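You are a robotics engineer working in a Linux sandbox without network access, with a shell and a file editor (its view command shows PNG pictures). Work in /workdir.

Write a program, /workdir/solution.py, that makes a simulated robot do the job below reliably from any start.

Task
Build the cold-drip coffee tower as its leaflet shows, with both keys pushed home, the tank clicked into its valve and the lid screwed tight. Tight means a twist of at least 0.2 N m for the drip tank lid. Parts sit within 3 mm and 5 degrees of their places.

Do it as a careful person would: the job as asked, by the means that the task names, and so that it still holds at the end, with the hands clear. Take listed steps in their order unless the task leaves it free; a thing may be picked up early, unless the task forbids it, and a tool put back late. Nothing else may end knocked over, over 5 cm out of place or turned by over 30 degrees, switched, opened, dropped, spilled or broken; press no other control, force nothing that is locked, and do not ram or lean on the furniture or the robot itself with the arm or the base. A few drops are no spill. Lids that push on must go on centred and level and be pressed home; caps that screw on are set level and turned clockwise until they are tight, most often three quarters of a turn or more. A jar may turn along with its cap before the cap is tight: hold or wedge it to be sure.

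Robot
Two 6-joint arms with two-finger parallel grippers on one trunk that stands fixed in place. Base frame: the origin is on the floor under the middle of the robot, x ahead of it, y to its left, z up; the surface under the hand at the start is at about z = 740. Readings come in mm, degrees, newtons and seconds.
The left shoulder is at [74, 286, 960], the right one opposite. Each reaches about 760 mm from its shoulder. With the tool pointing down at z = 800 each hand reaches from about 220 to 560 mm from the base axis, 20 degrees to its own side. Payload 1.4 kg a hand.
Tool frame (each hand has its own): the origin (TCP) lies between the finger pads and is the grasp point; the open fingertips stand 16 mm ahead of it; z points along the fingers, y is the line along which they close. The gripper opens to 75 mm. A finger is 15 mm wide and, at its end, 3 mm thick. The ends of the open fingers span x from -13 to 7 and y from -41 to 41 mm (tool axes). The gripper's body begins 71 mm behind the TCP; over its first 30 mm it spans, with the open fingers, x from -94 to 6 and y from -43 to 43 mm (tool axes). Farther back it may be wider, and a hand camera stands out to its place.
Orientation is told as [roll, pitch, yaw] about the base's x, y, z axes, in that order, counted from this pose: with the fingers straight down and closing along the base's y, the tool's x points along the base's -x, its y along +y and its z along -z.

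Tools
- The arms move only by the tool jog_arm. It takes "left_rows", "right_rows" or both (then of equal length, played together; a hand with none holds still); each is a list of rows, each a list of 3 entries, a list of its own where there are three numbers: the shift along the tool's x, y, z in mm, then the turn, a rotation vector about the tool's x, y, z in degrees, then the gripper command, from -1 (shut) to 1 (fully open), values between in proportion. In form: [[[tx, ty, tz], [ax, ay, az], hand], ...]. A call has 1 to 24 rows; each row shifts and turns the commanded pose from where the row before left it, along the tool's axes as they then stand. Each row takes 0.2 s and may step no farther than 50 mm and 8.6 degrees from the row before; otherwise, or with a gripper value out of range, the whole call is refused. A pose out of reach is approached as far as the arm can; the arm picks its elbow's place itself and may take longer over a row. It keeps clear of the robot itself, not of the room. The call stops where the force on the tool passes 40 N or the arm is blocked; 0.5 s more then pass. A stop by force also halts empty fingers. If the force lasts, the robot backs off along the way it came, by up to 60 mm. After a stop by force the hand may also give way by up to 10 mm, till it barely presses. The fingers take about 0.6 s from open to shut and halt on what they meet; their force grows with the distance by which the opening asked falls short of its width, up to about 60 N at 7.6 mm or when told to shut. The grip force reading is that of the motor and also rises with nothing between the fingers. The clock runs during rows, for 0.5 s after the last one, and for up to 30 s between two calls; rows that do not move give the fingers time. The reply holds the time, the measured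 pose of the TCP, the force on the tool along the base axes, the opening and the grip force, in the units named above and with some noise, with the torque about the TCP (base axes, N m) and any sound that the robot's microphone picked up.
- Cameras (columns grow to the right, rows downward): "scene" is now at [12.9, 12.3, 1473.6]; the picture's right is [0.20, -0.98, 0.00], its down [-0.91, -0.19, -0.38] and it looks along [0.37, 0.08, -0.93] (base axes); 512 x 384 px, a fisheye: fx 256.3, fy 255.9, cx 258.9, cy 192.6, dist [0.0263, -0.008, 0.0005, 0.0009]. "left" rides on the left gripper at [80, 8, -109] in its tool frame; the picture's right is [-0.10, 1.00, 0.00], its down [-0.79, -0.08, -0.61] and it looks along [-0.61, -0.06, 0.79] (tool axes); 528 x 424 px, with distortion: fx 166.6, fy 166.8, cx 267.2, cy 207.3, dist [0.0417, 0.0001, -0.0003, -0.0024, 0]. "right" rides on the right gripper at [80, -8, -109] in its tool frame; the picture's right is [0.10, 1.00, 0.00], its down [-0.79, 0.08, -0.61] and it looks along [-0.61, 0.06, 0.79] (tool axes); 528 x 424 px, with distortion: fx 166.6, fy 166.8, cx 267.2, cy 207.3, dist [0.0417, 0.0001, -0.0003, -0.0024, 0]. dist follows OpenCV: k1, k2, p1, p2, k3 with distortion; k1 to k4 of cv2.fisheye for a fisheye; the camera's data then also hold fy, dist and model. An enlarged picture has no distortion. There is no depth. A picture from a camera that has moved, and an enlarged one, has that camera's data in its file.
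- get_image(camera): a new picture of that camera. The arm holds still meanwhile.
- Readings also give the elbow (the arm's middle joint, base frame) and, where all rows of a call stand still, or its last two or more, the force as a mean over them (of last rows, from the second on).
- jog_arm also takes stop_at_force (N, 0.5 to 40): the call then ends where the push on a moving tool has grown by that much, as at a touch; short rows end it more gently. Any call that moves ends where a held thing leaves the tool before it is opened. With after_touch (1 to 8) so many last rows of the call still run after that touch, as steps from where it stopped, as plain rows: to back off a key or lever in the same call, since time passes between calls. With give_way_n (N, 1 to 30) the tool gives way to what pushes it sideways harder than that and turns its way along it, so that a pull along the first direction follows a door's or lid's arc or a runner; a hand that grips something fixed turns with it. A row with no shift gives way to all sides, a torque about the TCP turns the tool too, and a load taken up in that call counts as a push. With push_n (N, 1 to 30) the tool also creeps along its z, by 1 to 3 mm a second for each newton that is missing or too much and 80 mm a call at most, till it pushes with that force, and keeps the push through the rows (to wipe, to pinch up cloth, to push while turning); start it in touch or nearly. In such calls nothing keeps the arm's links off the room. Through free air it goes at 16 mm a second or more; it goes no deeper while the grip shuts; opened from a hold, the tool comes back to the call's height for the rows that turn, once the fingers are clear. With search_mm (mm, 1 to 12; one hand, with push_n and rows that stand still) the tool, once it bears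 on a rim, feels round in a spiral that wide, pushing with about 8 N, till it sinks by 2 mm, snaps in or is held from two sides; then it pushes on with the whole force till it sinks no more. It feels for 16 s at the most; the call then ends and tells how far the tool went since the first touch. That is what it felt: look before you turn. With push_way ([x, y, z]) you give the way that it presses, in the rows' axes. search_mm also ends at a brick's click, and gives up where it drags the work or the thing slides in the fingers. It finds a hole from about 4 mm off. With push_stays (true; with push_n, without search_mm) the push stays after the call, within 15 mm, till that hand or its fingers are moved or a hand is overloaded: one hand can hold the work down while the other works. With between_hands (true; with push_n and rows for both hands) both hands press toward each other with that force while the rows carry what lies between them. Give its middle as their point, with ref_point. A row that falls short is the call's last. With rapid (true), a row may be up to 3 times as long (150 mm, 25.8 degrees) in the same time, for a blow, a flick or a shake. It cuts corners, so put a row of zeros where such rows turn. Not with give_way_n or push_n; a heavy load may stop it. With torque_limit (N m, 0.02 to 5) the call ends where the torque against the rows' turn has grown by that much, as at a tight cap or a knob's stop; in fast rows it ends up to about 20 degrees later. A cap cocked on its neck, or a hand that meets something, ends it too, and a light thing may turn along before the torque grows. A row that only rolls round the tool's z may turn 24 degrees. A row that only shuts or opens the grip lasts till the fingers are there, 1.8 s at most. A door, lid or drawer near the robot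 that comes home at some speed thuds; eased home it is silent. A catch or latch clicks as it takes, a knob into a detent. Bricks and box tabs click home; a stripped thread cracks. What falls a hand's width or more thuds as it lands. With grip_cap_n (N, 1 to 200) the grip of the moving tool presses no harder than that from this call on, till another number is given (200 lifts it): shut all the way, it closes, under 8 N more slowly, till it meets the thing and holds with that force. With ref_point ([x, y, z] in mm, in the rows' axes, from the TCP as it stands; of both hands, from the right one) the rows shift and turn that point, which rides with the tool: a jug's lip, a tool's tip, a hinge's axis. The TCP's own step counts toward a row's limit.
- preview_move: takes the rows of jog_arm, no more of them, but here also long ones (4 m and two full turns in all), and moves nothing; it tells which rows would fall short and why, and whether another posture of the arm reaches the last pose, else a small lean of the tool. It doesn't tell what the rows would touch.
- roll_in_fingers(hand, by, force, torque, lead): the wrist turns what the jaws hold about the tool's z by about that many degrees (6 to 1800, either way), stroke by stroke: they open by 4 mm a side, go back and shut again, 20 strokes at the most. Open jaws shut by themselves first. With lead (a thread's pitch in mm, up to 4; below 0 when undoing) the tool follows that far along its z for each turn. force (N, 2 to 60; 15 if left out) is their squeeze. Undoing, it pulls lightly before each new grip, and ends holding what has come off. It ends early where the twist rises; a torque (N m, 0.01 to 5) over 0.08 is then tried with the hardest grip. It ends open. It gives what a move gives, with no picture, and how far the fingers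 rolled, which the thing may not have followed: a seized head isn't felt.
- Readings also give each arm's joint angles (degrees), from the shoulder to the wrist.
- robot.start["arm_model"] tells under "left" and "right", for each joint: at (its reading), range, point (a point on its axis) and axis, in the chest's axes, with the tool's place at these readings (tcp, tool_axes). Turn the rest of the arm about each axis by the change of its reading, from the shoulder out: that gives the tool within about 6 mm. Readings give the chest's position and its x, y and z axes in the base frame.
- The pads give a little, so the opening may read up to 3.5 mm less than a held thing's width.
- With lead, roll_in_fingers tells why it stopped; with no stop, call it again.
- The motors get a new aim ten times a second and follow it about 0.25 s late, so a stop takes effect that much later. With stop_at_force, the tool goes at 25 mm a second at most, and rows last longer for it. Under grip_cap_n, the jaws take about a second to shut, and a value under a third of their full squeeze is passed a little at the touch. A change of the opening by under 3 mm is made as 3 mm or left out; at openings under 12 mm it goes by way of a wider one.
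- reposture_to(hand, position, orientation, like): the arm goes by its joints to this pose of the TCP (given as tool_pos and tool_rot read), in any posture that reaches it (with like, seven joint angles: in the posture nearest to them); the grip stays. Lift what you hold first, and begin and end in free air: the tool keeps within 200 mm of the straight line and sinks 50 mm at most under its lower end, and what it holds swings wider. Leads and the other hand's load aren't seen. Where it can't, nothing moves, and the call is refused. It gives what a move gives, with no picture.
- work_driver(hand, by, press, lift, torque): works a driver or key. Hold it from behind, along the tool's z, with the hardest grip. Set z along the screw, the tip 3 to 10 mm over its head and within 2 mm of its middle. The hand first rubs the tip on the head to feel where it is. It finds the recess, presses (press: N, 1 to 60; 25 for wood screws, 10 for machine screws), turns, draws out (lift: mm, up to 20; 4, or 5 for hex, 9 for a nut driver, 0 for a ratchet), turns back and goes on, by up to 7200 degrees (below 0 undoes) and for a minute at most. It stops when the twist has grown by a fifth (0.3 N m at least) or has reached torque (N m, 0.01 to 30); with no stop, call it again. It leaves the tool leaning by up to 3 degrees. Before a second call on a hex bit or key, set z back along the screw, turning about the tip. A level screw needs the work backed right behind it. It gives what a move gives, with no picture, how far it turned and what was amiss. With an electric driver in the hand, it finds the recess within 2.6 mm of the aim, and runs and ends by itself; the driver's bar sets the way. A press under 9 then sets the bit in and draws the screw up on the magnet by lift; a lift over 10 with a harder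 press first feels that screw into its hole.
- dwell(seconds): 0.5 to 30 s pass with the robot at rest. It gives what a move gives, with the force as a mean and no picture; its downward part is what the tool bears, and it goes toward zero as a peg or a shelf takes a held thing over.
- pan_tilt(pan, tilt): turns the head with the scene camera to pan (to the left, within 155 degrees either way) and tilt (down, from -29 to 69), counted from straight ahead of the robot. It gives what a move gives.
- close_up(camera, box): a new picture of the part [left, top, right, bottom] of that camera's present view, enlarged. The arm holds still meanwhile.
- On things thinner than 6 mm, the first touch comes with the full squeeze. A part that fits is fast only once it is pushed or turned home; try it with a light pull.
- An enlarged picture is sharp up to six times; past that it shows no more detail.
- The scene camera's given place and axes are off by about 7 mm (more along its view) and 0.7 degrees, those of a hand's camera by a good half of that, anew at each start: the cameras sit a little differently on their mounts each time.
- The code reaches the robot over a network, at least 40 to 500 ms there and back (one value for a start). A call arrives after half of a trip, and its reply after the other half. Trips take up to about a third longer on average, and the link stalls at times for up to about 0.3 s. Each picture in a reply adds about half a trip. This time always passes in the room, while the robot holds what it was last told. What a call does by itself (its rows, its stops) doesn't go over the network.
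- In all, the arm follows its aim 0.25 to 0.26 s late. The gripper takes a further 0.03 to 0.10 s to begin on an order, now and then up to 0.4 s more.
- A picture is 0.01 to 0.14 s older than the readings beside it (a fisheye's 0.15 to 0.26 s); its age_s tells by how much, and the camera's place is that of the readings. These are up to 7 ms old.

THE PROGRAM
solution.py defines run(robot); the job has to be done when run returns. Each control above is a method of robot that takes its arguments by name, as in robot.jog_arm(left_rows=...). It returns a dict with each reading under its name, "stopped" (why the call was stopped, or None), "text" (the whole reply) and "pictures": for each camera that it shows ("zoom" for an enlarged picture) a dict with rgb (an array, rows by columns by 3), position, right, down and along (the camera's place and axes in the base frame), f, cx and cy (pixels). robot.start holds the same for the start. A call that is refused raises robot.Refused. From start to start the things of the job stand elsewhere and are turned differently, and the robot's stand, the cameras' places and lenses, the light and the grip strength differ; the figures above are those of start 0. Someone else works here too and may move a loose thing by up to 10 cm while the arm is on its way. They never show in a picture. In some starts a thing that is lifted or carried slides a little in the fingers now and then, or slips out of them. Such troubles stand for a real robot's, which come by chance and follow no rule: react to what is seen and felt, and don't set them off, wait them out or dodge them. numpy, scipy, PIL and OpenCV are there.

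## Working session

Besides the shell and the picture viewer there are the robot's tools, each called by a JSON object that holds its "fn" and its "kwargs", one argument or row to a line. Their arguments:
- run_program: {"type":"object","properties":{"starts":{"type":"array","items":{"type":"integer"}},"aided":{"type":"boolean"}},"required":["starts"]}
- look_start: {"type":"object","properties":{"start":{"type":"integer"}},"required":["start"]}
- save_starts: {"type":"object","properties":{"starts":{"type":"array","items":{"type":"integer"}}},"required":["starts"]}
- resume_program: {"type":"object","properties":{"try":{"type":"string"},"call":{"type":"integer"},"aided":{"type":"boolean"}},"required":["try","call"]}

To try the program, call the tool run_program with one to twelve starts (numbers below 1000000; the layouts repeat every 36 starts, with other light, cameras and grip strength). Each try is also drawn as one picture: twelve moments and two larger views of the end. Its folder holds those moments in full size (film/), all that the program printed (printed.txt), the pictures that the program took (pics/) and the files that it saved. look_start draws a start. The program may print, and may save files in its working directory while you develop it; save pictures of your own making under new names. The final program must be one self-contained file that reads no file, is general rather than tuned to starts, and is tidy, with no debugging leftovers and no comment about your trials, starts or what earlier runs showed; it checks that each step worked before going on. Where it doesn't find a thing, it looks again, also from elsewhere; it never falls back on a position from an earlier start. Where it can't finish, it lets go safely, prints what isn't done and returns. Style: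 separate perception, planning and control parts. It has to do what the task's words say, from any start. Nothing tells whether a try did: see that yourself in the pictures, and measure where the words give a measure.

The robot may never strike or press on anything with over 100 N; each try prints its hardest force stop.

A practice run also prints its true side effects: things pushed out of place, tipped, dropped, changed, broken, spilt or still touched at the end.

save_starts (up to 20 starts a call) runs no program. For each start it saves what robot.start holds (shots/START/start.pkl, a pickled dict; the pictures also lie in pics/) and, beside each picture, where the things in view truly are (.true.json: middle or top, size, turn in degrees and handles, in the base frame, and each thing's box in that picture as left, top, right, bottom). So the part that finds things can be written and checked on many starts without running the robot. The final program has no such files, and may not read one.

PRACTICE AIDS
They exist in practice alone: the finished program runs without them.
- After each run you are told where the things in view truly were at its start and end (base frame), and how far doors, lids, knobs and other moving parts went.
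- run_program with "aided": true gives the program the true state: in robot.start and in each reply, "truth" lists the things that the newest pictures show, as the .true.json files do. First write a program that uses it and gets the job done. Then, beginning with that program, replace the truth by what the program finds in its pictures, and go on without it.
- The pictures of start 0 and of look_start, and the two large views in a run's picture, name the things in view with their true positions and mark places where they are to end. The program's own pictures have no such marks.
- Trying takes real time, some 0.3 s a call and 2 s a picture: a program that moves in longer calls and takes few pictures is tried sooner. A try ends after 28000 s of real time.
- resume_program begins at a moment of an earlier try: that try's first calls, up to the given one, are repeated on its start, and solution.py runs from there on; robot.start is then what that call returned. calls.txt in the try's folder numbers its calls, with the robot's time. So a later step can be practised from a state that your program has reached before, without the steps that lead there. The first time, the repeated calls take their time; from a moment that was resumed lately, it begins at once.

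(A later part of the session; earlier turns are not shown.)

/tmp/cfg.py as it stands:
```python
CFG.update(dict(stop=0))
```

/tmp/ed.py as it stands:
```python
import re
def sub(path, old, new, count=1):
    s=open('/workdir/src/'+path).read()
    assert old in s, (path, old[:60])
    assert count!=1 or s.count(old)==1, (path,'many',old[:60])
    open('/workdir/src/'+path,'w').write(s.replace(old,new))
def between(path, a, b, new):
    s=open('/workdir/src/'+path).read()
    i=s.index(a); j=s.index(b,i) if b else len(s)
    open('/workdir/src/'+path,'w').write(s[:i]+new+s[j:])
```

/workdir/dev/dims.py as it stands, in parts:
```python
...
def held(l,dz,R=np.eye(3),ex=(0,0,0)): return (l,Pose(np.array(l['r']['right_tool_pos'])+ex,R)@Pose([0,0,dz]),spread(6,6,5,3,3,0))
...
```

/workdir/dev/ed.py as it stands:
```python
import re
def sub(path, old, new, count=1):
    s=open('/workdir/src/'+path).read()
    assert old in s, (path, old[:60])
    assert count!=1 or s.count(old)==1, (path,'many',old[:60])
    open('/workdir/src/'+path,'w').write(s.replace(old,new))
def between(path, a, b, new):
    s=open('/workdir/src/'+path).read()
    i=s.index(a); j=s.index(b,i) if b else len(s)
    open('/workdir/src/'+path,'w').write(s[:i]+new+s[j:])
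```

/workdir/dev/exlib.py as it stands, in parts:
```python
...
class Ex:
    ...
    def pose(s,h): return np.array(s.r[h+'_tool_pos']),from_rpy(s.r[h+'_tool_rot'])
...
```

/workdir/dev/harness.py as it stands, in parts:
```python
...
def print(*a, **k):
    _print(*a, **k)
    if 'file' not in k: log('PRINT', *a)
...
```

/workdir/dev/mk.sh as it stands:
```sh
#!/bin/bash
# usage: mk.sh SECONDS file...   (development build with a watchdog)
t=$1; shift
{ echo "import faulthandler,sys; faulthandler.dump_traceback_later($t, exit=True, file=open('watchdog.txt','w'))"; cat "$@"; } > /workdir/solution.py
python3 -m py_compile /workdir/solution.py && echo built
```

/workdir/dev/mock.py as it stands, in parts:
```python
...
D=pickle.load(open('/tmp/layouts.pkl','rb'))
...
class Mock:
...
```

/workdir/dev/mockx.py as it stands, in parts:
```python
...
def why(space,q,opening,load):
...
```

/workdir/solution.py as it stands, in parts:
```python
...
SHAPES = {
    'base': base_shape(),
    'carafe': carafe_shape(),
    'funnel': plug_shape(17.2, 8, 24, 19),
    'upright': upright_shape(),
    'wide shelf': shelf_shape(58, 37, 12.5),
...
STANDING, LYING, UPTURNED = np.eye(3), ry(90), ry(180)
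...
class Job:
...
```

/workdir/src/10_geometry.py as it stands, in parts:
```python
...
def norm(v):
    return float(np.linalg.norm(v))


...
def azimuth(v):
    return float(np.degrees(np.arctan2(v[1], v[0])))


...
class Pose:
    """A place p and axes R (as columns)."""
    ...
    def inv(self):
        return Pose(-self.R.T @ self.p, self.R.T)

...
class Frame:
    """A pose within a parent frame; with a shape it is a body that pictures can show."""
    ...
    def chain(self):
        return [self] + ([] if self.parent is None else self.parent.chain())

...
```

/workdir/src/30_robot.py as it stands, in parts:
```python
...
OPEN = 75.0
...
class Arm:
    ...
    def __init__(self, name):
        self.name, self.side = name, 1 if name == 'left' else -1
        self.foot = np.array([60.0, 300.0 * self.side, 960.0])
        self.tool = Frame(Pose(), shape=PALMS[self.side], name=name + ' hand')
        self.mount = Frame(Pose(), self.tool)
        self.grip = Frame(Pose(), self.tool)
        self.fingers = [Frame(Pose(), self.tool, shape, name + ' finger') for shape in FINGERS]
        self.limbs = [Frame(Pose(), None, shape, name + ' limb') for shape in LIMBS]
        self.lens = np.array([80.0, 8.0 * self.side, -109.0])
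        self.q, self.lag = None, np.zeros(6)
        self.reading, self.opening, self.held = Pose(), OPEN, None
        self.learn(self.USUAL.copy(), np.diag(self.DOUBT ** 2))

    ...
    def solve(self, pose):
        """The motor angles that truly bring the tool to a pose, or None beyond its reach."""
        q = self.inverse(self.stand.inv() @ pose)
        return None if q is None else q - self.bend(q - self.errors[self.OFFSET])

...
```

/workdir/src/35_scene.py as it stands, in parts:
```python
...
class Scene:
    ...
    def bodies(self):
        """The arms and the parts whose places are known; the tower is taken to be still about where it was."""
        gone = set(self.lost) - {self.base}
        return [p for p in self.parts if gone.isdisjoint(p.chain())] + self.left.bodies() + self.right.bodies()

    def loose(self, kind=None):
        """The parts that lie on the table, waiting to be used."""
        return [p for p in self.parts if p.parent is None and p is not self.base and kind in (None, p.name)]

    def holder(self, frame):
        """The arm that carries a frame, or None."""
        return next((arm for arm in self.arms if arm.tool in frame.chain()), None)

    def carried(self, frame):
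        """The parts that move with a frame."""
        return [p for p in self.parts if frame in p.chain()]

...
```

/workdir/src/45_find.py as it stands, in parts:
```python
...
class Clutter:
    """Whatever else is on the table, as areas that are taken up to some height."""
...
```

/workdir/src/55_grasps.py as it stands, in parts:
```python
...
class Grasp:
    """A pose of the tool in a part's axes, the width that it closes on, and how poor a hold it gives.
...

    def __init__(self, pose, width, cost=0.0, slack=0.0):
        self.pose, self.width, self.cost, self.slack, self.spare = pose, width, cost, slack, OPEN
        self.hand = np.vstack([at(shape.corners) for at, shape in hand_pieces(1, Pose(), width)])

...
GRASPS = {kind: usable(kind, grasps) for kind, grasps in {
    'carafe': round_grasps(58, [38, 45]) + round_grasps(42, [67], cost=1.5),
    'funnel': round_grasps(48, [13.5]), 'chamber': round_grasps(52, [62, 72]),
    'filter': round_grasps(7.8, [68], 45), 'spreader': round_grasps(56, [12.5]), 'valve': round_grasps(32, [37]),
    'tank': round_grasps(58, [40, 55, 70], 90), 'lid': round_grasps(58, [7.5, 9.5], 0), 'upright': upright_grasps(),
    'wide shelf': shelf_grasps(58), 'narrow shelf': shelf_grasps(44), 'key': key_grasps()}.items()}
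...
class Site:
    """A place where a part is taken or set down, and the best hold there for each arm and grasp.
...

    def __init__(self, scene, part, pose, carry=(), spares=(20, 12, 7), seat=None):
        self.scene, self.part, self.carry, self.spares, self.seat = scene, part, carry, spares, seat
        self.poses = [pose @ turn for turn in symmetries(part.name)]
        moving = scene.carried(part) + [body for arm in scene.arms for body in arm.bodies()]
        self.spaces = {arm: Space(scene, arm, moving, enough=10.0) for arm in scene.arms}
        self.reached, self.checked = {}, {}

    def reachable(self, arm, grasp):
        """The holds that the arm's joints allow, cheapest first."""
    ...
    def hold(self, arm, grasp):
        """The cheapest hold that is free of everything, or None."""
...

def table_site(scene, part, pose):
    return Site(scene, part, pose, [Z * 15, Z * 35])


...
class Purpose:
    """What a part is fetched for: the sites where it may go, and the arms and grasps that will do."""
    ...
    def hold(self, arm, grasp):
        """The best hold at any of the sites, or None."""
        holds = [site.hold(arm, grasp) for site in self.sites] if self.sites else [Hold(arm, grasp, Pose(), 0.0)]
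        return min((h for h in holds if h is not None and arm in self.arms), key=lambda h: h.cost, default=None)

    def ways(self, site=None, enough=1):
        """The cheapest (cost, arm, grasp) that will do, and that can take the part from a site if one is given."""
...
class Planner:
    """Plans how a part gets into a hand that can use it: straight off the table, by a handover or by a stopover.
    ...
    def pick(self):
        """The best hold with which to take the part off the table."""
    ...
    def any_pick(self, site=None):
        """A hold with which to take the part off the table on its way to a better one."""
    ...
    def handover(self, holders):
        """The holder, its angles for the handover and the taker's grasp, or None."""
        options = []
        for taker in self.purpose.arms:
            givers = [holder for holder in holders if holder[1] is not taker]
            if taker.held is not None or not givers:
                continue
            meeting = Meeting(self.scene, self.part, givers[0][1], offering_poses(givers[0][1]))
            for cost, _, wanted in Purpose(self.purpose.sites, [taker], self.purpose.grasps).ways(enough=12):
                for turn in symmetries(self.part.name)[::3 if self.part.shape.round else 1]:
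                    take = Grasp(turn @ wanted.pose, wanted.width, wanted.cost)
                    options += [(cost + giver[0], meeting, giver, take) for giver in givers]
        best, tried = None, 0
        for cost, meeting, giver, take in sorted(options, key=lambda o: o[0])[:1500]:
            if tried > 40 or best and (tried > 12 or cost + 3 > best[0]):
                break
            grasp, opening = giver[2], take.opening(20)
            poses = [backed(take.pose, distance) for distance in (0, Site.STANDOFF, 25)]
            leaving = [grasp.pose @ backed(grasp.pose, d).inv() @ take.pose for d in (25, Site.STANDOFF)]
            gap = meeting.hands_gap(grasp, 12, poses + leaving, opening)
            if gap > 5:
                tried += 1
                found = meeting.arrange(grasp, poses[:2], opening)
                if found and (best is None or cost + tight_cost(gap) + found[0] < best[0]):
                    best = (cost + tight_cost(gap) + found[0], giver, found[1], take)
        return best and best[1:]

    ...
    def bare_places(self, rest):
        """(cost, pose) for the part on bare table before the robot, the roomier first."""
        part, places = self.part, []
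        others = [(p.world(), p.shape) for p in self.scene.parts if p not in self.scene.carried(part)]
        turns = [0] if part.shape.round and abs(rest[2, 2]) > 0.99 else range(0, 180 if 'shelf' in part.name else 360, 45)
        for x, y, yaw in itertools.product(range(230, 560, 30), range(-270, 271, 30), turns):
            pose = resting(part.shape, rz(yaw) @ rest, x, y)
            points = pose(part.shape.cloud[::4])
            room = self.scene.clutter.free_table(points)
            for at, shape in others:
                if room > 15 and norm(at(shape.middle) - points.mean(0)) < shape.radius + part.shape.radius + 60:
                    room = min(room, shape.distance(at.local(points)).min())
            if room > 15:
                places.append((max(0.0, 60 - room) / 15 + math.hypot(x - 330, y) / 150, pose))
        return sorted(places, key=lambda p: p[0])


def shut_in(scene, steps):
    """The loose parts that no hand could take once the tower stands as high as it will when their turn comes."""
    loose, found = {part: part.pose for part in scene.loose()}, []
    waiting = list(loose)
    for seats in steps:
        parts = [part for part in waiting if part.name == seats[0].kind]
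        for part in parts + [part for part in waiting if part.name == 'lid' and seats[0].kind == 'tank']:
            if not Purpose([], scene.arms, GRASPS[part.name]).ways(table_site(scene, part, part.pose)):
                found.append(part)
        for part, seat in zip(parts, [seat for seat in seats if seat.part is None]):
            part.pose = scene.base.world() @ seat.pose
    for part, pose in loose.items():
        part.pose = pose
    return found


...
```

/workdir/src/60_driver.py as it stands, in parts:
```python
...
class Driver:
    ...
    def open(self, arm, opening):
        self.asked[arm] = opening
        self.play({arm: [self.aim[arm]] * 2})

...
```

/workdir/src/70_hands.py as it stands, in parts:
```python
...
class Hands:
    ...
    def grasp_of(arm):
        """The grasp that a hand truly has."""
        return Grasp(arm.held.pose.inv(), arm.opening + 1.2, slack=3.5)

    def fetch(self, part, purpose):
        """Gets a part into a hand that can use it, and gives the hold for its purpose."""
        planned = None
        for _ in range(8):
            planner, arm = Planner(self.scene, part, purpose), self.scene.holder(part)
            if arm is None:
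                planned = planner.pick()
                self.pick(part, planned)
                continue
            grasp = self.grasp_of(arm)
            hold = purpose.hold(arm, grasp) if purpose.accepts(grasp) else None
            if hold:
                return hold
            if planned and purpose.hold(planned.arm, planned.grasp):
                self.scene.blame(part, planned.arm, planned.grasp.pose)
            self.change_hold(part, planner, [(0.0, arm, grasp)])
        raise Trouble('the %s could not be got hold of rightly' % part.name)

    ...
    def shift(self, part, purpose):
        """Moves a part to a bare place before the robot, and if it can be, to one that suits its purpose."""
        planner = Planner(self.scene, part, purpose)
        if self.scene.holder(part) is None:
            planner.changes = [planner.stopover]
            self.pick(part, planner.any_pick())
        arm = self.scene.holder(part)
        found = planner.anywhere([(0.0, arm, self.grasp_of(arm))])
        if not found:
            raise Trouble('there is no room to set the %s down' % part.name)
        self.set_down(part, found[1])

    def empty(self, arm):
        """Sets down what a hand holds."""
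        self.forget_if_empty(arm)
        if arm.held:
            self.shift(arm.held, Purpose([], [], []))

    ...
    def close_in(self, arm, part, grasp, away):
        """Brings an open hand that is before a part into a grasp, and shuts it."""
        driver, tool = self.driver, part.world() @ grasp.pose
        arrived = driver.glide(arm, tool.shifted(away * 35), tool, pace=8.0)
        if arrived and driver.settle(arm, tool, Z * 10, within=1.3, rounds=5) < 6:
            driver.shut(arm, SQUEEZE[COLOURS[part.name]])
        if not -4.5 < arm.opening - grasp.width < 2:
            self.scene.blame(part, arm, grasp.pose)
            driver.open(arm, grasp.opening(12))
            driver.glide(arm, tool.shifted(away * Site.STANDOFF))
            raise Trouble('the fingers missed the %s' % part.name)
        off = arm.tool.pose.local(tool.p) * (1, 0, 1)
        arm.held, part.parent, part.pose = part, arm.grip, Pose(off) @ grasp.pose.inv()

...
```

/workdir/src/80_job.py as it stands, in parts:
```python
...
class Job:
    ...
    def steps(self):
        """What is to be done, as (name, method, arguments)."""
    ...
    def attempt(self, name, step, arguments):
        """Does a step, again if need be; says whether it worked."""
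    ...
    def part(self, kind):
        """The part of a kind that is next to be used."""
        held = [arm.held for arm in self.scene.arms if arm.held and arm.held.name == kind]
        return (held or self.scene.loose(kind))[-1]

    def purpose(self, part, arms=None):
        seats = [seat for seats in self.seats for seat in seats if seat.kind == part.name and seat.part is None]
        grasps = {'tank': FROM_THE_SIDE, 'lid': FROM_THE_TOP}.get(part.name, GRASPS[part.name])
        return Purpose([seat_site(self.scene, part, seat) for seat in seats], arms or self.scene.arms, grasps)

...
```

View /tmp/m.png

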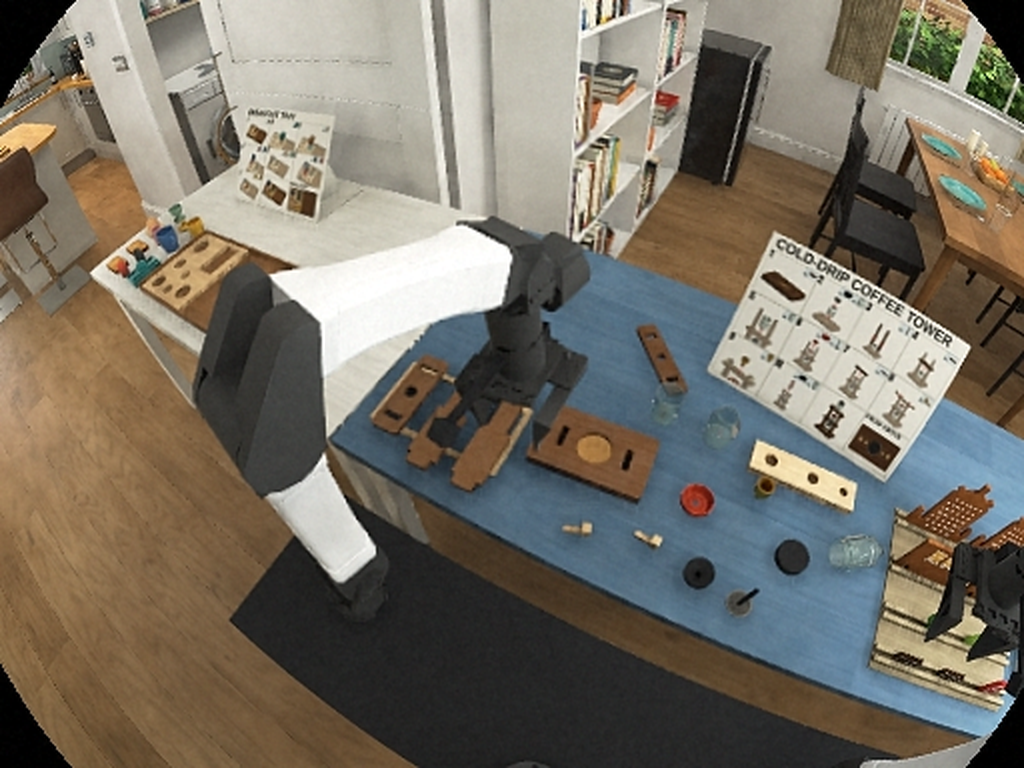

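```bash
cd /workdir && export OMP_NUM_THREADS=1 && python3 - <<'E'
exec(open('/workdir/dev/ed.py').read())
sub('55_grasps.py',"spares=(20, 12, 7), seat=None):","spares=(20, 12, 7), seat=None, without=()):")
sub('55_grasps.py',"""        moving = scene.carried(part) + [body for arm in scene.arms for body in arm.bodies()]
        self.spaces""","""        moving = scene.carried(part) + [body for arm in scene.arms for body in arm.bodies()] + list(without)
        self.spaces""")
sub('55_grasps.py',"""def table_site(scene, part, pose):
    return Site(scene, part, pose, [Z * 15, Z * 35])
""","""def table_site(scene, part, pose, without=()):
    return Site(scene, part, pose, [Z * 15, Z * 35], without=without)
""")
sub('55_grasps.py',"""def shut_in(scene, steps):""","""def in_the_way(scene, part):
    \"\"\"The loose parts that have to be moved before a free hand can take this one.\"\"\"
    any_use = Purpose([], [arm for arm in scene.arms if arm.held is None], GRASPS[part.name])
    nearest = sorted((p for p in scene.loose() if p is not part), key=lambda p: norm(p.pose.p - part.pose.p))[:4]
    for others in itertools.chain(*[itertools.combinations(nearest, count) for count in range(3)]):
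        if any_use.ways(table_site(scene, part, part.pose, others)):
            return others
    return ()


def shut_in(scene, steps):""")
sub('70_hands.py',"""            planner, arm = Planner(self.scene, part, purpose), self.scene.holder(part)
            if arm is None:
                planned""","""            planner, arm = Planner(self.scene, part, purpose), self.scene.holder(part)
            if arm is None:
                self.make_room(part)
                planned""")
sub('70_hands.py',"""            planner.changes = [planner.stopover]
""","""            self.make_room(part)
            planner.changes = [planner.stopover]
""")
sub('70_hands.py',"""    def empty(self, arm):""","""    def make_room(self, part):
        \"\"\"Sets aside whatever keeps the hands from a part.\"\"\"
        for other in in_the_way(self.scene, part):
            planner = Planner(self.scene, other, Purpose([], [], []))
            self.pick(other, planner.any_pick())
            self.empty(self.scene.holder(other))

    def empty(self, arm):""")
E
timeout 300 python3 dev/mock.py 8 | cut -c1-200
```

```text
== start 8 [466. 141. 740.] 94
  seating the carafe        1.0s pick carafe r t45 w58 c0.0 | fit r t45 w58 c0.0 
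  seating the funnel        4.9s pick funnel l t15 w48 c0.4 | fit l t15 w48 c2.0 
fetching what the tower would shut in: there is no room to set the narrow shelf down
fetching what the tower would shut in: there is no room to set the narrow shelf down
  fetching what the tower   7.5s pick chamber l t30 w52 c0.1 | put [350. -90.] | pick narrow shelf l t52 w26 c1.5 FAIL
```

```bash
cd /workdir && export OMP_NUM_THREADS=1 && cat > /tmp/t10.py <<'E'
import sys;sys.argv=['x'];__name__='m'
exec(open('/workdir/dev/mock.py').read())
st=8
M=Mock();job=Job(M);s=job.scene
parts,layers,off=D[st];s.parts=[Frame(Pose(p,R),shape=SHAPES[k],name=k) for k,p,R in parts];s.base=s.parts[0]
c=Clutter.__new__(Clutter);c.layers=[(h,d.astype(np.float32)) for h,d in layers];c.off_table=off.astype(np.float32);s.clutter=c
Job.ATTEMPTS=1
for name,step,args in job.steps()[2:5]: job.attempt(name,step,args)
arm=s.left;part=arm.held;P=Planner(s,part,job.purpose(part));g=job.hands.grasp_of(arm)
B=P.bare_places(STANDING);print(len(B))
for cost,pose in B[:60]:
    site=table_site(s,part,pose);R=site.reachable(arm,g)
    print('%.1f'%cost,pose.p,round(azimuth(pose.R[:,0])),len(R),site.hold(arm,g) is not None,[[w for w in why(site.spaces[arm],arm.solve(h.tool),30,[]) if float(w.split()[-1])<4] for h in R])
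E
timeout 100 python3 /tmp/t10.py | cut -c1-200 | head -70
```

```text
fetching what the tower would shut in: there is no room to set the narrow shelf down
0
```

```bash
cd /workdir && export OMP_NUM_THREADS=1 && python3 - <<'E'
exec(open('/workdir/dev/ed.py').read())
sub('55_grasps.py',"""        turns = [0] if part.shape.round and abs(rest[2, 2]) > 0.99 else range(0, 180 if 'shelf' in part.name else 360, 45)
        for x, y, yaw in itertools.product(range(230, 560, 30), range(-270, 271, 30), turns):
""","""        turns = range(0, 180, 15) if 'shelf' in part.name else range(0, 360, 45)
        turns = [0] if part.shape.round and abs(rest[2, 2]) > 0.99 else turns
        for x, y, yaw in itertools.product(range(230, 620, 30), range(-330, 331, 30), turns):
""")
sub('55_grasps.py',"                if room > 15 and norm(","                if room > 9 and norm(")
sub('55_grasps.py',"            if room > 15:\n                places.append((max(0.0, 60 - room) / 15 + math","            if room > 9:\n                places.append((max(0.0, 60 - room) / 15 + 15 / room + math")
sub('55_grasps.py',"cost=0.0, slack=0.0):\n        self.pose, self.width, self.cost, self.slack, self.spare = pose, width, cost, slack, OPEN","cost=0.0, slack=0.0, spare=OPEN):\n        self.pose, self.width, self.cost, self.slack, self.spare = pose, width, cost, slack, spare")
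sub('70_hands.py',"return Grasp(arm.held.pose.inv(), arm.opening + 1.2, slack=3.5)","return Grasp(arm.held.pose.inv(), arm.opening + 1.2, slack=3.5, spare=arm.spare)")
sub('70_hands.py',"        arm.held, part.parent, part.pose = part, arm.grip,","        arm.held, arm.spare = part, grasp.spare\n        part.parent, part.pose = arm.grip,")
sub('30_robot.py',"self.reading, self.opening, self.held = Pose(), OPEN, None","self.reading, self.opening, self.held, self.spare = Pose(), OPEN, None, OPEN")
sub('55_grasps.py',"take = Grasp(turn @ wanted.pose, wanted.width, wanted.cost)","take = Grasp(turn @ wanted.pose, wanted.width, wanted.cost, spare=wanted.spare)")
E
timeout 300 python3 dev/mock.py 8 | cut -c1-200
```

```text
== start 8 [466. 141. 740.] 94
  seating the carafe        1.0s pick carafe r t45 w58 c0.0 | fit r t45 w58 c0.0 
  seating the funnel        4.7s pick funnel l t15 w48 c0.4 | fit l t15 w48 c2.0 
  fetching what the tower   6.3s pick chamber l t30 w52 c0.1 | put [350. -90.] | pick narrow shelf l t52 w26 c1.5 | put [590.  30.] 
  seating the upright       1.1s pick upright l t15 w36 c2.1 | fit l t75 w36 c0.9 
  seating the upright       2.1s pick upright l t30 w56 c3.3 | fit l t60 w56 c1.5 
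  seating the wide shelf    3.0s pick wide shelf l t30 w58 c1.9 | handover | fit r t75 w58 c1.5 
  seating the chamber       4.7s pick chamber l t70 w52 c0.2 | fit l t70 w52 c2.2 
  seating the filter        3.6s pick filter l t70 w8 c0.1 | fit l t70 w8 c1.8 
  seating the spreader      4.6s pick spreader l t15 w56 c2.1 | fit l t15 w56 c3.5 
  seating the narrow shelf  3.2s pick narrow shelf r t42 w44 c2.4 | handover | fit l t90 w10 c1.9 
  seating the key           2.1s pick key l t42 w16 c1.8 | fit l t42 w16 c3.1 
  seating the key           2.6s pick key l t0 w16 c0.4 | put [350. -30.] | pick key l t30 w14 c0.3 | fit l t30 w14 c3.5 
  seating the valve         2.3s pick valve l t45 w32 c0.0 | fit l t45 w32 c1.6 
  screwing the lid on      12.6s pick lid r t0 w58 c1.3 | put [350. -30.] | pick tank r t20 w58 c2.4 | put [ 332. -150.] | pick tank r t7 w58 c0.1 | pick lid l t0 w58 c2.0 | screw at [301. 295. 842.] 
  seating the tank          0.6s fit r t97 w58 c0.6 
  OK rows 4527 calls 495 cpu 55
```

```bash
cd /workdir; ls; wc -l src/*.py; cat dev/b.sh; ls runs | tail -5; grep -n "log(" src/*.py | head
```

```text
__pycache__
dev
pics
runs
shots
solution.py
src
start0
    14 src/00_head.py
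   164 src/10_geometry.py
   229 src/20_shapes.py
   205 src/30_robot.py
    91 src/35_scene.py
   224 src/40_fit.py
   196 src/45_find.py
   246 src/47_eyes.py
   247 src/50_space.py
   439 src/55_grasps.py
   137 src/60_driver.py
   187 src/70_hands.py
   301 src/75_fitter.py
   158 src/80_job.py
  2838 total
#!/bin/bash
# usage: b.sh 'CFG overrides' [experiment file]
cd /workdir
echo "CFG.update(dict($1))" > /tmp/cfg.py
dev/mk.sh ${WD:-2400} src/*.py dev/harness.py /tmp/cfg.py $2
024_start0
024_start1
024_start3
024_start5
025_start0
src/45_find.py:43:        red, green, blue = cv2.split(np.log(cv2.GaussianBlur(np.float32(self.rgb), (0, 0), 1.2) + 4))
```

```bash
cd /workdir; cat dev/harness.py; cat dev/lg.sh
```

```text
# ---- development harness (not part of the final program) ----
import pickle, time, sys, os, traceback, functools
np.set_printoptions(precision=1, suppress=True, linewidth=200)
CFG = dict(resume=None, stop=99, overlays=True, verbose=1)
LOG = open('log.txt', 'w')
def log(*a):
    print('[%d]' % (SPY.count if SPY else 0), *a, file=LOG, flush=True)
SPY = None
_print = print
def print(*a, **k):
    _print(*a, **k)
    if 'file' not in k: log('PRINT', *a)
NAMES={'coffee tower base':'base','coffee carafe':'carafe','carafe funnel':'funnel','stepped upright':'upright','wide shelf':'wide shelf','grounds chamber':'chamber','mesh filter':'filter','drip spreader':'spreader','narrow shelf':'narrow shelf','tusk key':'key','drip valve':'valve','drip tank':'tank','drip tank lid':'lid'}
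class Spy:
    def __init__(s, robot):
        s.robot, s.count, s.start, s.Refused, s.truth, s.t = robot, 0, robot.start, robot.Refused, [], 0
    def __getattr__(s, name):
        f = getattr(s.robot, name)
        def call(**k):
            r = f(**k); s.count += 1
            if r.get('truth'): s.truth = r['truth']
            s.t = r.get('t', s.t)
            if r.get('stopped') or 'out of reach' in r['text']: log('STOPPED', name, r['stopped'], [l for l in r['text'].split('\n') if not l.startswith(('left', 'right', 'chest', 'head', 't:')) or 'reach' in l])
            for line in r['text'].split('\n'):
                if any(w in line for w in ('sound', 'click', 'thud', 'heard', 'crack')): log('SOUND', line)
            return r
        return call
def shared():
    return list(SHAPES.values()) + FINGERS + list(PALMS.values()) + LIMBS + [TRUNK, STANDING, LYING, UPTURNED]
class Pk(pickle.Pickler):
    def persistent_id(s, o):
        if isinstance(o, Spy): return ('spy', 0)
        if o is SPY.Refused: return ('refused', 0)
        if isinstance(o, type) and globals().get(o.__name__) is o and o.__module__ == Pose.__module__: return ('cls', o.__name__)
        if isinstance(o, Shape):
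            for k, x in enumerate(shared()):
                if x is o: return ('shape', k)
class Up(pickle.Unpickler):
    def persistent_load(s, i): return SPY if i[0] == 'spy' else SPY.Refused if i[0] == 'refused' else globals()[i[1]] if i[0] == 'cls' else shared()[i[1]]
def checkpoint(name, state):
    job = state['job']; job.driver.reply = {k: v for k, v in job.driver.reply.items() if k != 'pictures'}
    import gzip
    with gzip.open('ck_%s.pkl' % name, 'wb', compresslevel=1) as f: Pk(f).dump(dict(state, count=SPY.count))
    log('CHECKPOINT', name, 'call', SPY.count)
def restore(path):
    import gzip
    return Up(gzip.open(path, 'rb')).load()
NFIT = [0]
def overlay(fit, label):
    ims = []
    for view in fit.views:
        if isinstance(view, TableMap): return
        im = view.rgb.copy()
        for v, b, P, T, K in fit.sets:
            if v is view:
                px, n, _ = fit.linearise(v, b, P, T); o, c = v.edge_offsets(px, n, K, 2)
                for q, oo, cc in zip(px, o, c):
                    cv2.circle(im, tuple(int(x) for x in np.round(q * 16).clip(-1e5, 1e5)), 12, (0, 255, 0) if abs(oo) < 1.3 and cc > 0.4 else (255, 0, 0), -1, cv2.LINE_AA, 4)
        ims.append(im)
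    if not ims: return
    h = max(i.shape[0] for i in ims)
    M = np.hstack([np.pad(i, ((0, h - i.shape[0]), (0, 0), (0, 0))) for i in ims])
    os.makedirs('fits', exist_ok=True); NFIT[0] += 1
    cv2.imwrite('fits/%04d_%s_%d.jpg' % (SPY.count, label, NFIT[0]), M[..., ::-1], [cv2.IMWRITE_JPEG_QUALITY, 85])
_refine = Fit.refine
def refine(s, *a, **k):
    r = _refine(s, *a, **k)
    if CFG['overlays'] and SPY and sys._getframe(1).f_code.co_name != 'gone': overlay(s, sys._getframe(1).f_code.co_name)
    if SPY and sys._getframe(1).f_code.co_name != 'gone' and not any(isinstance(v, TableMap) for v in s.views):
        log('    fit', sys._getframe(1).f_code.co_name, {b.name: (round(s.support([b]), 2), s.seen([b])) for b in s.bodies}, [s.free[f] @ s.x[s.slot[f]] for f in s.free][:5])
    return r
Fit.refine = refine
def short(x):
    if isinstance(x, (Arm, Frame)): return x.name
    if isinstance(x, Hold): return 'Hold(%s t%.0f w%.0f@%s c%.1f o%.0f)' % (x.arm.name, angle_between(x.tool.R[:, 2], -Z), x.grasp.width, x.grasp.pose.p, x.cost, x.opening)
    if isinstance(x, Pose): return 'P%s' % x.p
    if isinstance(x, (float, np.floating)): return '%.2f' % x
    if isinstance(x, (list, tuple)): return '[' + ','.join(short(y) for y in x[:4]) + ']'
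    if isinstance(x, (int, str, bool, np.bool_, np.ndarray, type(None))): return str(x)
    return type(x).__name__
DEPTH = [0]
def trace(cls, *names, after=None):
    for n in names:
        if not hasattr(cls, n): continue
        def make(f, n):
            @functools.wraps(f)
            def g(s, *a, **k):
                t = time.time(); DEPTH[0] += 1
                try: r = f(s, *a, **k)
                except Trouble as e:
                    log(' ' * DEPTH[0] + n, *map(short, a), 'TROUBLE', e); raise
                finally: DEPTH[0] -= 1
                log(' ' * DEPTH[0] + n, *map(short, a), '->', short(r), '(%.1fs)' % (time.time() - t), after(s) if after else ''); return r
            return g
        setattr(cls, n, make(getattr(cls, n), n))
def fitting_state(s):
    a = s.arm
    return 'off %.1f aside %s turn %s lead %s F %s' % (s.offset(), s.aside() @ s.root.world().R, rotvec(s.part.world().R @ s.pose_at(0).R.T) @ s.root.world().R,
        s.driver.aim[a] - a.q - s.driver.burden(a, a.q), np.array(s.driver.reply[a.name + '_wrist_force']) @ s.root.world().R)
def truth_gaps(scene):
    out = []
    for t in SPY.truth:
        k = NAMES.get(t['name'])
        if k:
            p = min((p for p in scene.parts if p.name == k), key=lambda p: norm(p.world()(p.shape.middle) - t['centre']))
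            out.append('%s %s' % (k, p.world()(p.shape.middle) - t['centre']))
    return '; '.join(out)
def install_traces():
    trace(Planner, 'pick', 'handover', 'stopover')
    trace(Hands, 'fetch', 'pick', 'close_in', 'set_down', 'hand_over', 'let_go', 'shift', 'squeeze_home', after=lambda s: 'openings %.1f %.1f' % (s.scene.left.opening, s.scene.right.opening))
    trace(Eyes, 'discover', 'sight_base', 'check_base', 'sight', 'check_grip', 'inspect', 'strayed', 'all_in_place', 'review', 'look_for_lost')
    trace(Driver, 'travel', 'settle', 'wiggle')
    for c in [Fitting] + Fitting.__subclasses__():
        trace(c, *[n for n, f in vars(c).items() if callable(f) and n not in ('__init__', 'pose_at', 'tool_at', 'miss', 'offset', 'aside', 'twist', 'swing', 'clicked', 'sits', 'aims', 'way', 'past', 'play', 'run')], after=fitting_state)
_play = Driver.play
QLOG = open('q.txt', 'w')
def play(s, aims, **k):
    r = _play(s, aims, **k)
    for arm in aims:
        print(SPY.count, arm.side, (arm.held.name.replace(' ', '_') if arm.held else '-'), len(aims[arm]), *['%.3f' % v for v in np.r_[s.aim[arm], arm.q, s.reply[arm.name + '_wrist_force'], s.reply[arm.name + '_torque']]], file=QLOG, flush=True)
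    return r
Driver.play = play
_present = Fitting.present
def present(s):
    _present(s); checkpoint('%02dp' % STEP[0], dict(job=JOB[0], step=STEP[0], fitting=s))
Fitting.present = present
_swing = LidFitting.swing
def swing(s, angles, *a):
    _swing(s, angles, *a); log('   angle %.0f twist %.2f off %.1f' % (angles[-1], s.twist(), s.offset()), s.aside() @ s.root.world().R, s.arm.opening, s.helper.opening)
LidFitting.swing = swing
_shut = Driver.shut
def shut(s, arm, force):
    _shut(s, arm, force); log('    shut', arm.name, force, '->', arm.opening, s.reply[arm.name + '_grasp_force'])
Driver.shut = shut
STEP, JOB = [0], [None]
def experiment(job, state): return False
def run(robot):
    global SPY
    SPY = Spy(robot); t0 = time.time(); install_traces()
    if CFG['resume']:
        state = restore(CFG['resume']); job = state['job']; SPY.count = state['count']
    else:
        job = Job(SPY); state = dict(job=job, step=0)
    try:
        JOB[0] = job; STEP[0] = state['step']
        if experiment(job, state): return
        for k, (name, step, arguments) in enumerate(job.steps()):
            if state['step'] <= k < CFG['stop']:
                log('=====', k, name); c = SPY.count; STEP[0] = k
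                if hasattr(job, 'attempt'):
                    if not job.attempt(name, step, arguments): job.give_up(k); break
                else: step(*arguments)
                checkpoint('%02d' % (k + 1), dict(job=job, step=k + 1))
                log('DONE %d %s: call %d (+%d) t %.0f real %.0f' % (k, name, SPY.count, SPY.count - c, SPY.t, time.time() - t0))
                if SPY.truth: log('truth gaps', truth_gaps(job.scene))
        print('end at step %d, t %.0f real %.0f' % (STEP[0], SPY.t, time.time() - t0))
    except Exception:
        print(traceback.format_exc()[-900:]); log(traceback.format_exc())
#!/bin/bash
# usage: lg.sh RUN FROM TO [width] : condensed log
grep -v "travel\|    fit\|truth gaps\|CHECKPOINT\|check_base -> True\|strayed .* -> \[\]\|  sits\|all_in_place -> True\|call_helper\|\] present\|  work_in\|\] enter\|\] release\|\] verify\|  hover\|    settle\| inspect \[\|\] go_home" /workdir/runs/$1/log.txt | sed -n "/===== $2 /,/===== $3 /p" | sed -E 's/ \([0-9.]+s\)//; s/ lead \[[^]]*\]//; s/ -> None//; s/\[\[P.*\]\]//; s/ +/ /g; s/\[ /[/g' | cut -c1-${4:-170}
```

```bash
cd /workdir; cat dev/mk.sh; cat src/80_job.py; WD=7000 dev/b.sh 'stop=99'; wc -l solution.py; free -m
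```

```text
#!/bin/bash
# usage: mk.sh SECONDS file...   (development build with a watchdog)
t=$1; shift
{ echo "import faulthandler,sys; faulthandler.dump_traceback_later($t, exit=True, file=open('watchdog.txt','w'))"; cat "$@"; } > /workdir/solution.py
python3 -m py_compile /workdir/solution.py && echo built


# =============================================================================
# The job
# =============================================================================

class Job:
    ATTEMPTS = 6

    def __init__(self, robot):
        self.scene = Scene()
        self.driver = Driver(robot, self.scene)
        self.eyes = Eyes(robot, self.scene)
        self.hands = Hands(self.scene, self.eyes, self.driver)
        self.seats, self.lid_seat, self.tank_arm = tower_seats(), lid_seat(), None
        self.refusal = robot.Refused

    def steps(self):
        """What is to be done, as (name, method, arguments)."""
        steps = [('finding the parts', self.survey, ()), ('calibrating the arms', self.calibrate, ())]
        for seats in self.seats:
            kind = seats[0].kind
            if kind == 'upright':
                steps.append(('fetching what the tower would shut in', self.bring_forward, ()))
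            if kind == 'tank':
                steps.append(('screwing the lid on', self.close_tank, ()))
            steps += [('seating the ' + kind, self.lock if kind == 'key' else self.install, (seats,))] * len(seats)
        return steps + [('clearing the hands', self.park, ())]

    def attempt(self, name, step, arguments):
        """Does a step, again if need be; says whether it worked."""
        for turn in range(self.ATTEMPTS):
            try:
                if turn:
                    self.recover(afresh=turn % 3 == 0)
                step(*arguments)
                return True
            except (Trouble, self.refusal) as trouble:
                print('%s: %s' % (name, trouble))
        return False

    def give_up(self, index):
        for arm in self.scene.arms:
            try:
                self.hands.empty(arm)
                self.driver.park(arm)
            except (Trouble, self.refusal) as trouble:
                print('clearing up: %s' % trouble)
        print('Not done: %s.' % '; '.join(name for name, _, _ in self.steps()[index:]))

    def park(self):
        for arm in self.scene.arms:
            self.driver.park(arm)

    def recover(self, afresh):
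        """Takes stock after a mishap; to begin afresh, it sets down what the hands hold."""
        for arm in self.scene.arms:
            self.hands.forget_if_empty(arm)
        self.park()
        if self.scene.parts:
            self.find_again()
        for arm in self.scene.arms if afresh else ():
            self.hands.empty(arm)

    def find_again(self):
        """Looks for what has been moved or dropped: with the head, and then with each free hand."""
        self.eyes.review()
        for arm in self.scene.arms:
            angles = overlook(self.scene, arm) if self.scene.lost and not arm.held else None
            if angles is not None:
                self.driver.travel(arm, angles, OPEN)
                self.eyes.look_for_lost(self.eyes.map_table(arm))
                self.driver.park(arm)
        if self.scene.lost:
            raise Trouble('the %s is not to be seen' % self.scene.lost[0].name)

    def get_ready(self):
        """Makes sure, with the arms out of the way, that everything is where it is believed to be."""
        self.park()
        if not self.eyes.all_in_place():
            self.find_again()

    def survey(self):
        self.park()
        self.eyes.face_table()
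        if not self.eyes.discover():
            raise Trouble('not all parts are to be seen')

    def calibrate(self):
        for arm in self.scene.arms:
            for angles in calibration_tour(self.scene, arm, 7) if len(self.eyes.sightings[arm]) < 5 else ():
                self.driver.travel(arm, angles)
                self.eyes.sight_base(arm)
            self.driver.park(arm)
            if len(self.eyes.sightings[arm]) < 5:
                raise Trouble('the %s hand does not see the base' % arm.name)

    def part(self, kind):
        """The part of a kind that is next to be used."""
        held = [arm.held for arm in self.scene.arms if arm.held and arm.held.name == kind]
        return (held or self.scene.loose(kind))[-1]

    def purpose(self, part, arms=None):
        seats = [seat for seats in self.seats for seat in seats if seat.kind == part.name and seat.part is None]
        grasps = {'tank': FROM_THE_SIDE, 'lid': FROM_THE_TOP}.get(part.name, GRASPS[part.name])
        return Purpose([seat_site(self.scene, part, seat) for seat in seats], arms or self.scene.arms, grasps)

    def bring_forward(self):
        for part in [arm.held for arm in self.scene.arms if arm.held] + shut_in(self.scene, self.seats):
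            self.get_ready()
            self.hands.shift(part, self.purpose(part))

    def install(self, seats):
        kind = seats[0].kind
        if self.scene.holder(self.part(kind)) is None:
            self.get_ready()
        part = self.part(kind)
        hold = self.hands.fetch(part, self.purpose(part))
        {'key': KeyFitting, 'tank': TankFitting}.get(kind, Fitting)(self, hold, self.scene.base).run()

    def lock(self, seats):
        """Slides a key in and squeezes it home."""
        if all(seat.fast for seat in seats if seat.part):
            self.install(seats)
        self.hands.squeeze_home(next(seat for seat in seats if seat.part and not seat.fast))

    def close_tank(self):
        if self.lid_seat.part:
            return
        scene, hands, tank, lid = self.scene, self.hands, self.part('tank'), self.part('lid')
        self.get_ready()
        if scene.holder(tank) is None:
            purpose = self.purpose(tank)
            ways = purpose.ways(table_site(scene, tank, tank.world())) or purpose.ways()
            if not ways:
                raise Trouble('no hand can bring the tank to its place')
            self.tank_arm = ways[0][1]
            hands.bring_near(lid, self.purpose(lid, [scene.other(self.tank_arm)]))
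        holder, guest = self.tank_arm, scene.other(self.tank_arm)
        hands.fetch(tank, self.purpose(tank, [holder]))
        hands.fetch(lid, self.purpose(lid, [guest]))
        self.driver.park(guest)
        grasp = hands.grasp_of(guest)
        angles, first, stroke = screwing_place(scene, tank, grasp)
        self.driver.travel(holder, angles)
        hands.confirm(holder)
        hold = Hold(guest, grasp, tank.world() @ first @ lid.pose, 0.0)
        hold.seat = self.lid_seat
        LidFitting(self, hold, tank, stroke).run()
        self.driver.park(guest)


def run(robot):
    job = Job(robot)
    for index, step in enumerate(job.steps()):
        if not job.attempt(*step):
            return job.give_up(index)
    print('The tower is built.' if job.lid_seat.fast else 'Not done: making sure that the lid is tight.')
built
2999 solution.py
               total        used        free      shared  buff/cache   available
Mem:            3984         299        3770          13          77        3685
Swap:              0           0           0
```

```bash
cd /workdir; export OMP_NUM_THREADS=1; timeout 200 /usr/bin/time -v python3 dev/mock.py 0 2>&1 | grep -E "Maximum res|Elapsed|end|done|ok" | head; cat src/00_head.py
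```

```text
"""Builds the cold-drip coffee tower with two arms.

The file has five parts: geometry, models (the parts and the robot), perception,
planning and control. Lengths are in mm, angles in degrees, forces in newtons.
"""
import itertools
import math

import cv2
import numpy as np
from scipy.linalg import block_diag
from scipy.spatial import ConvexHull
from scipy.spatial.transform import Rotation
```

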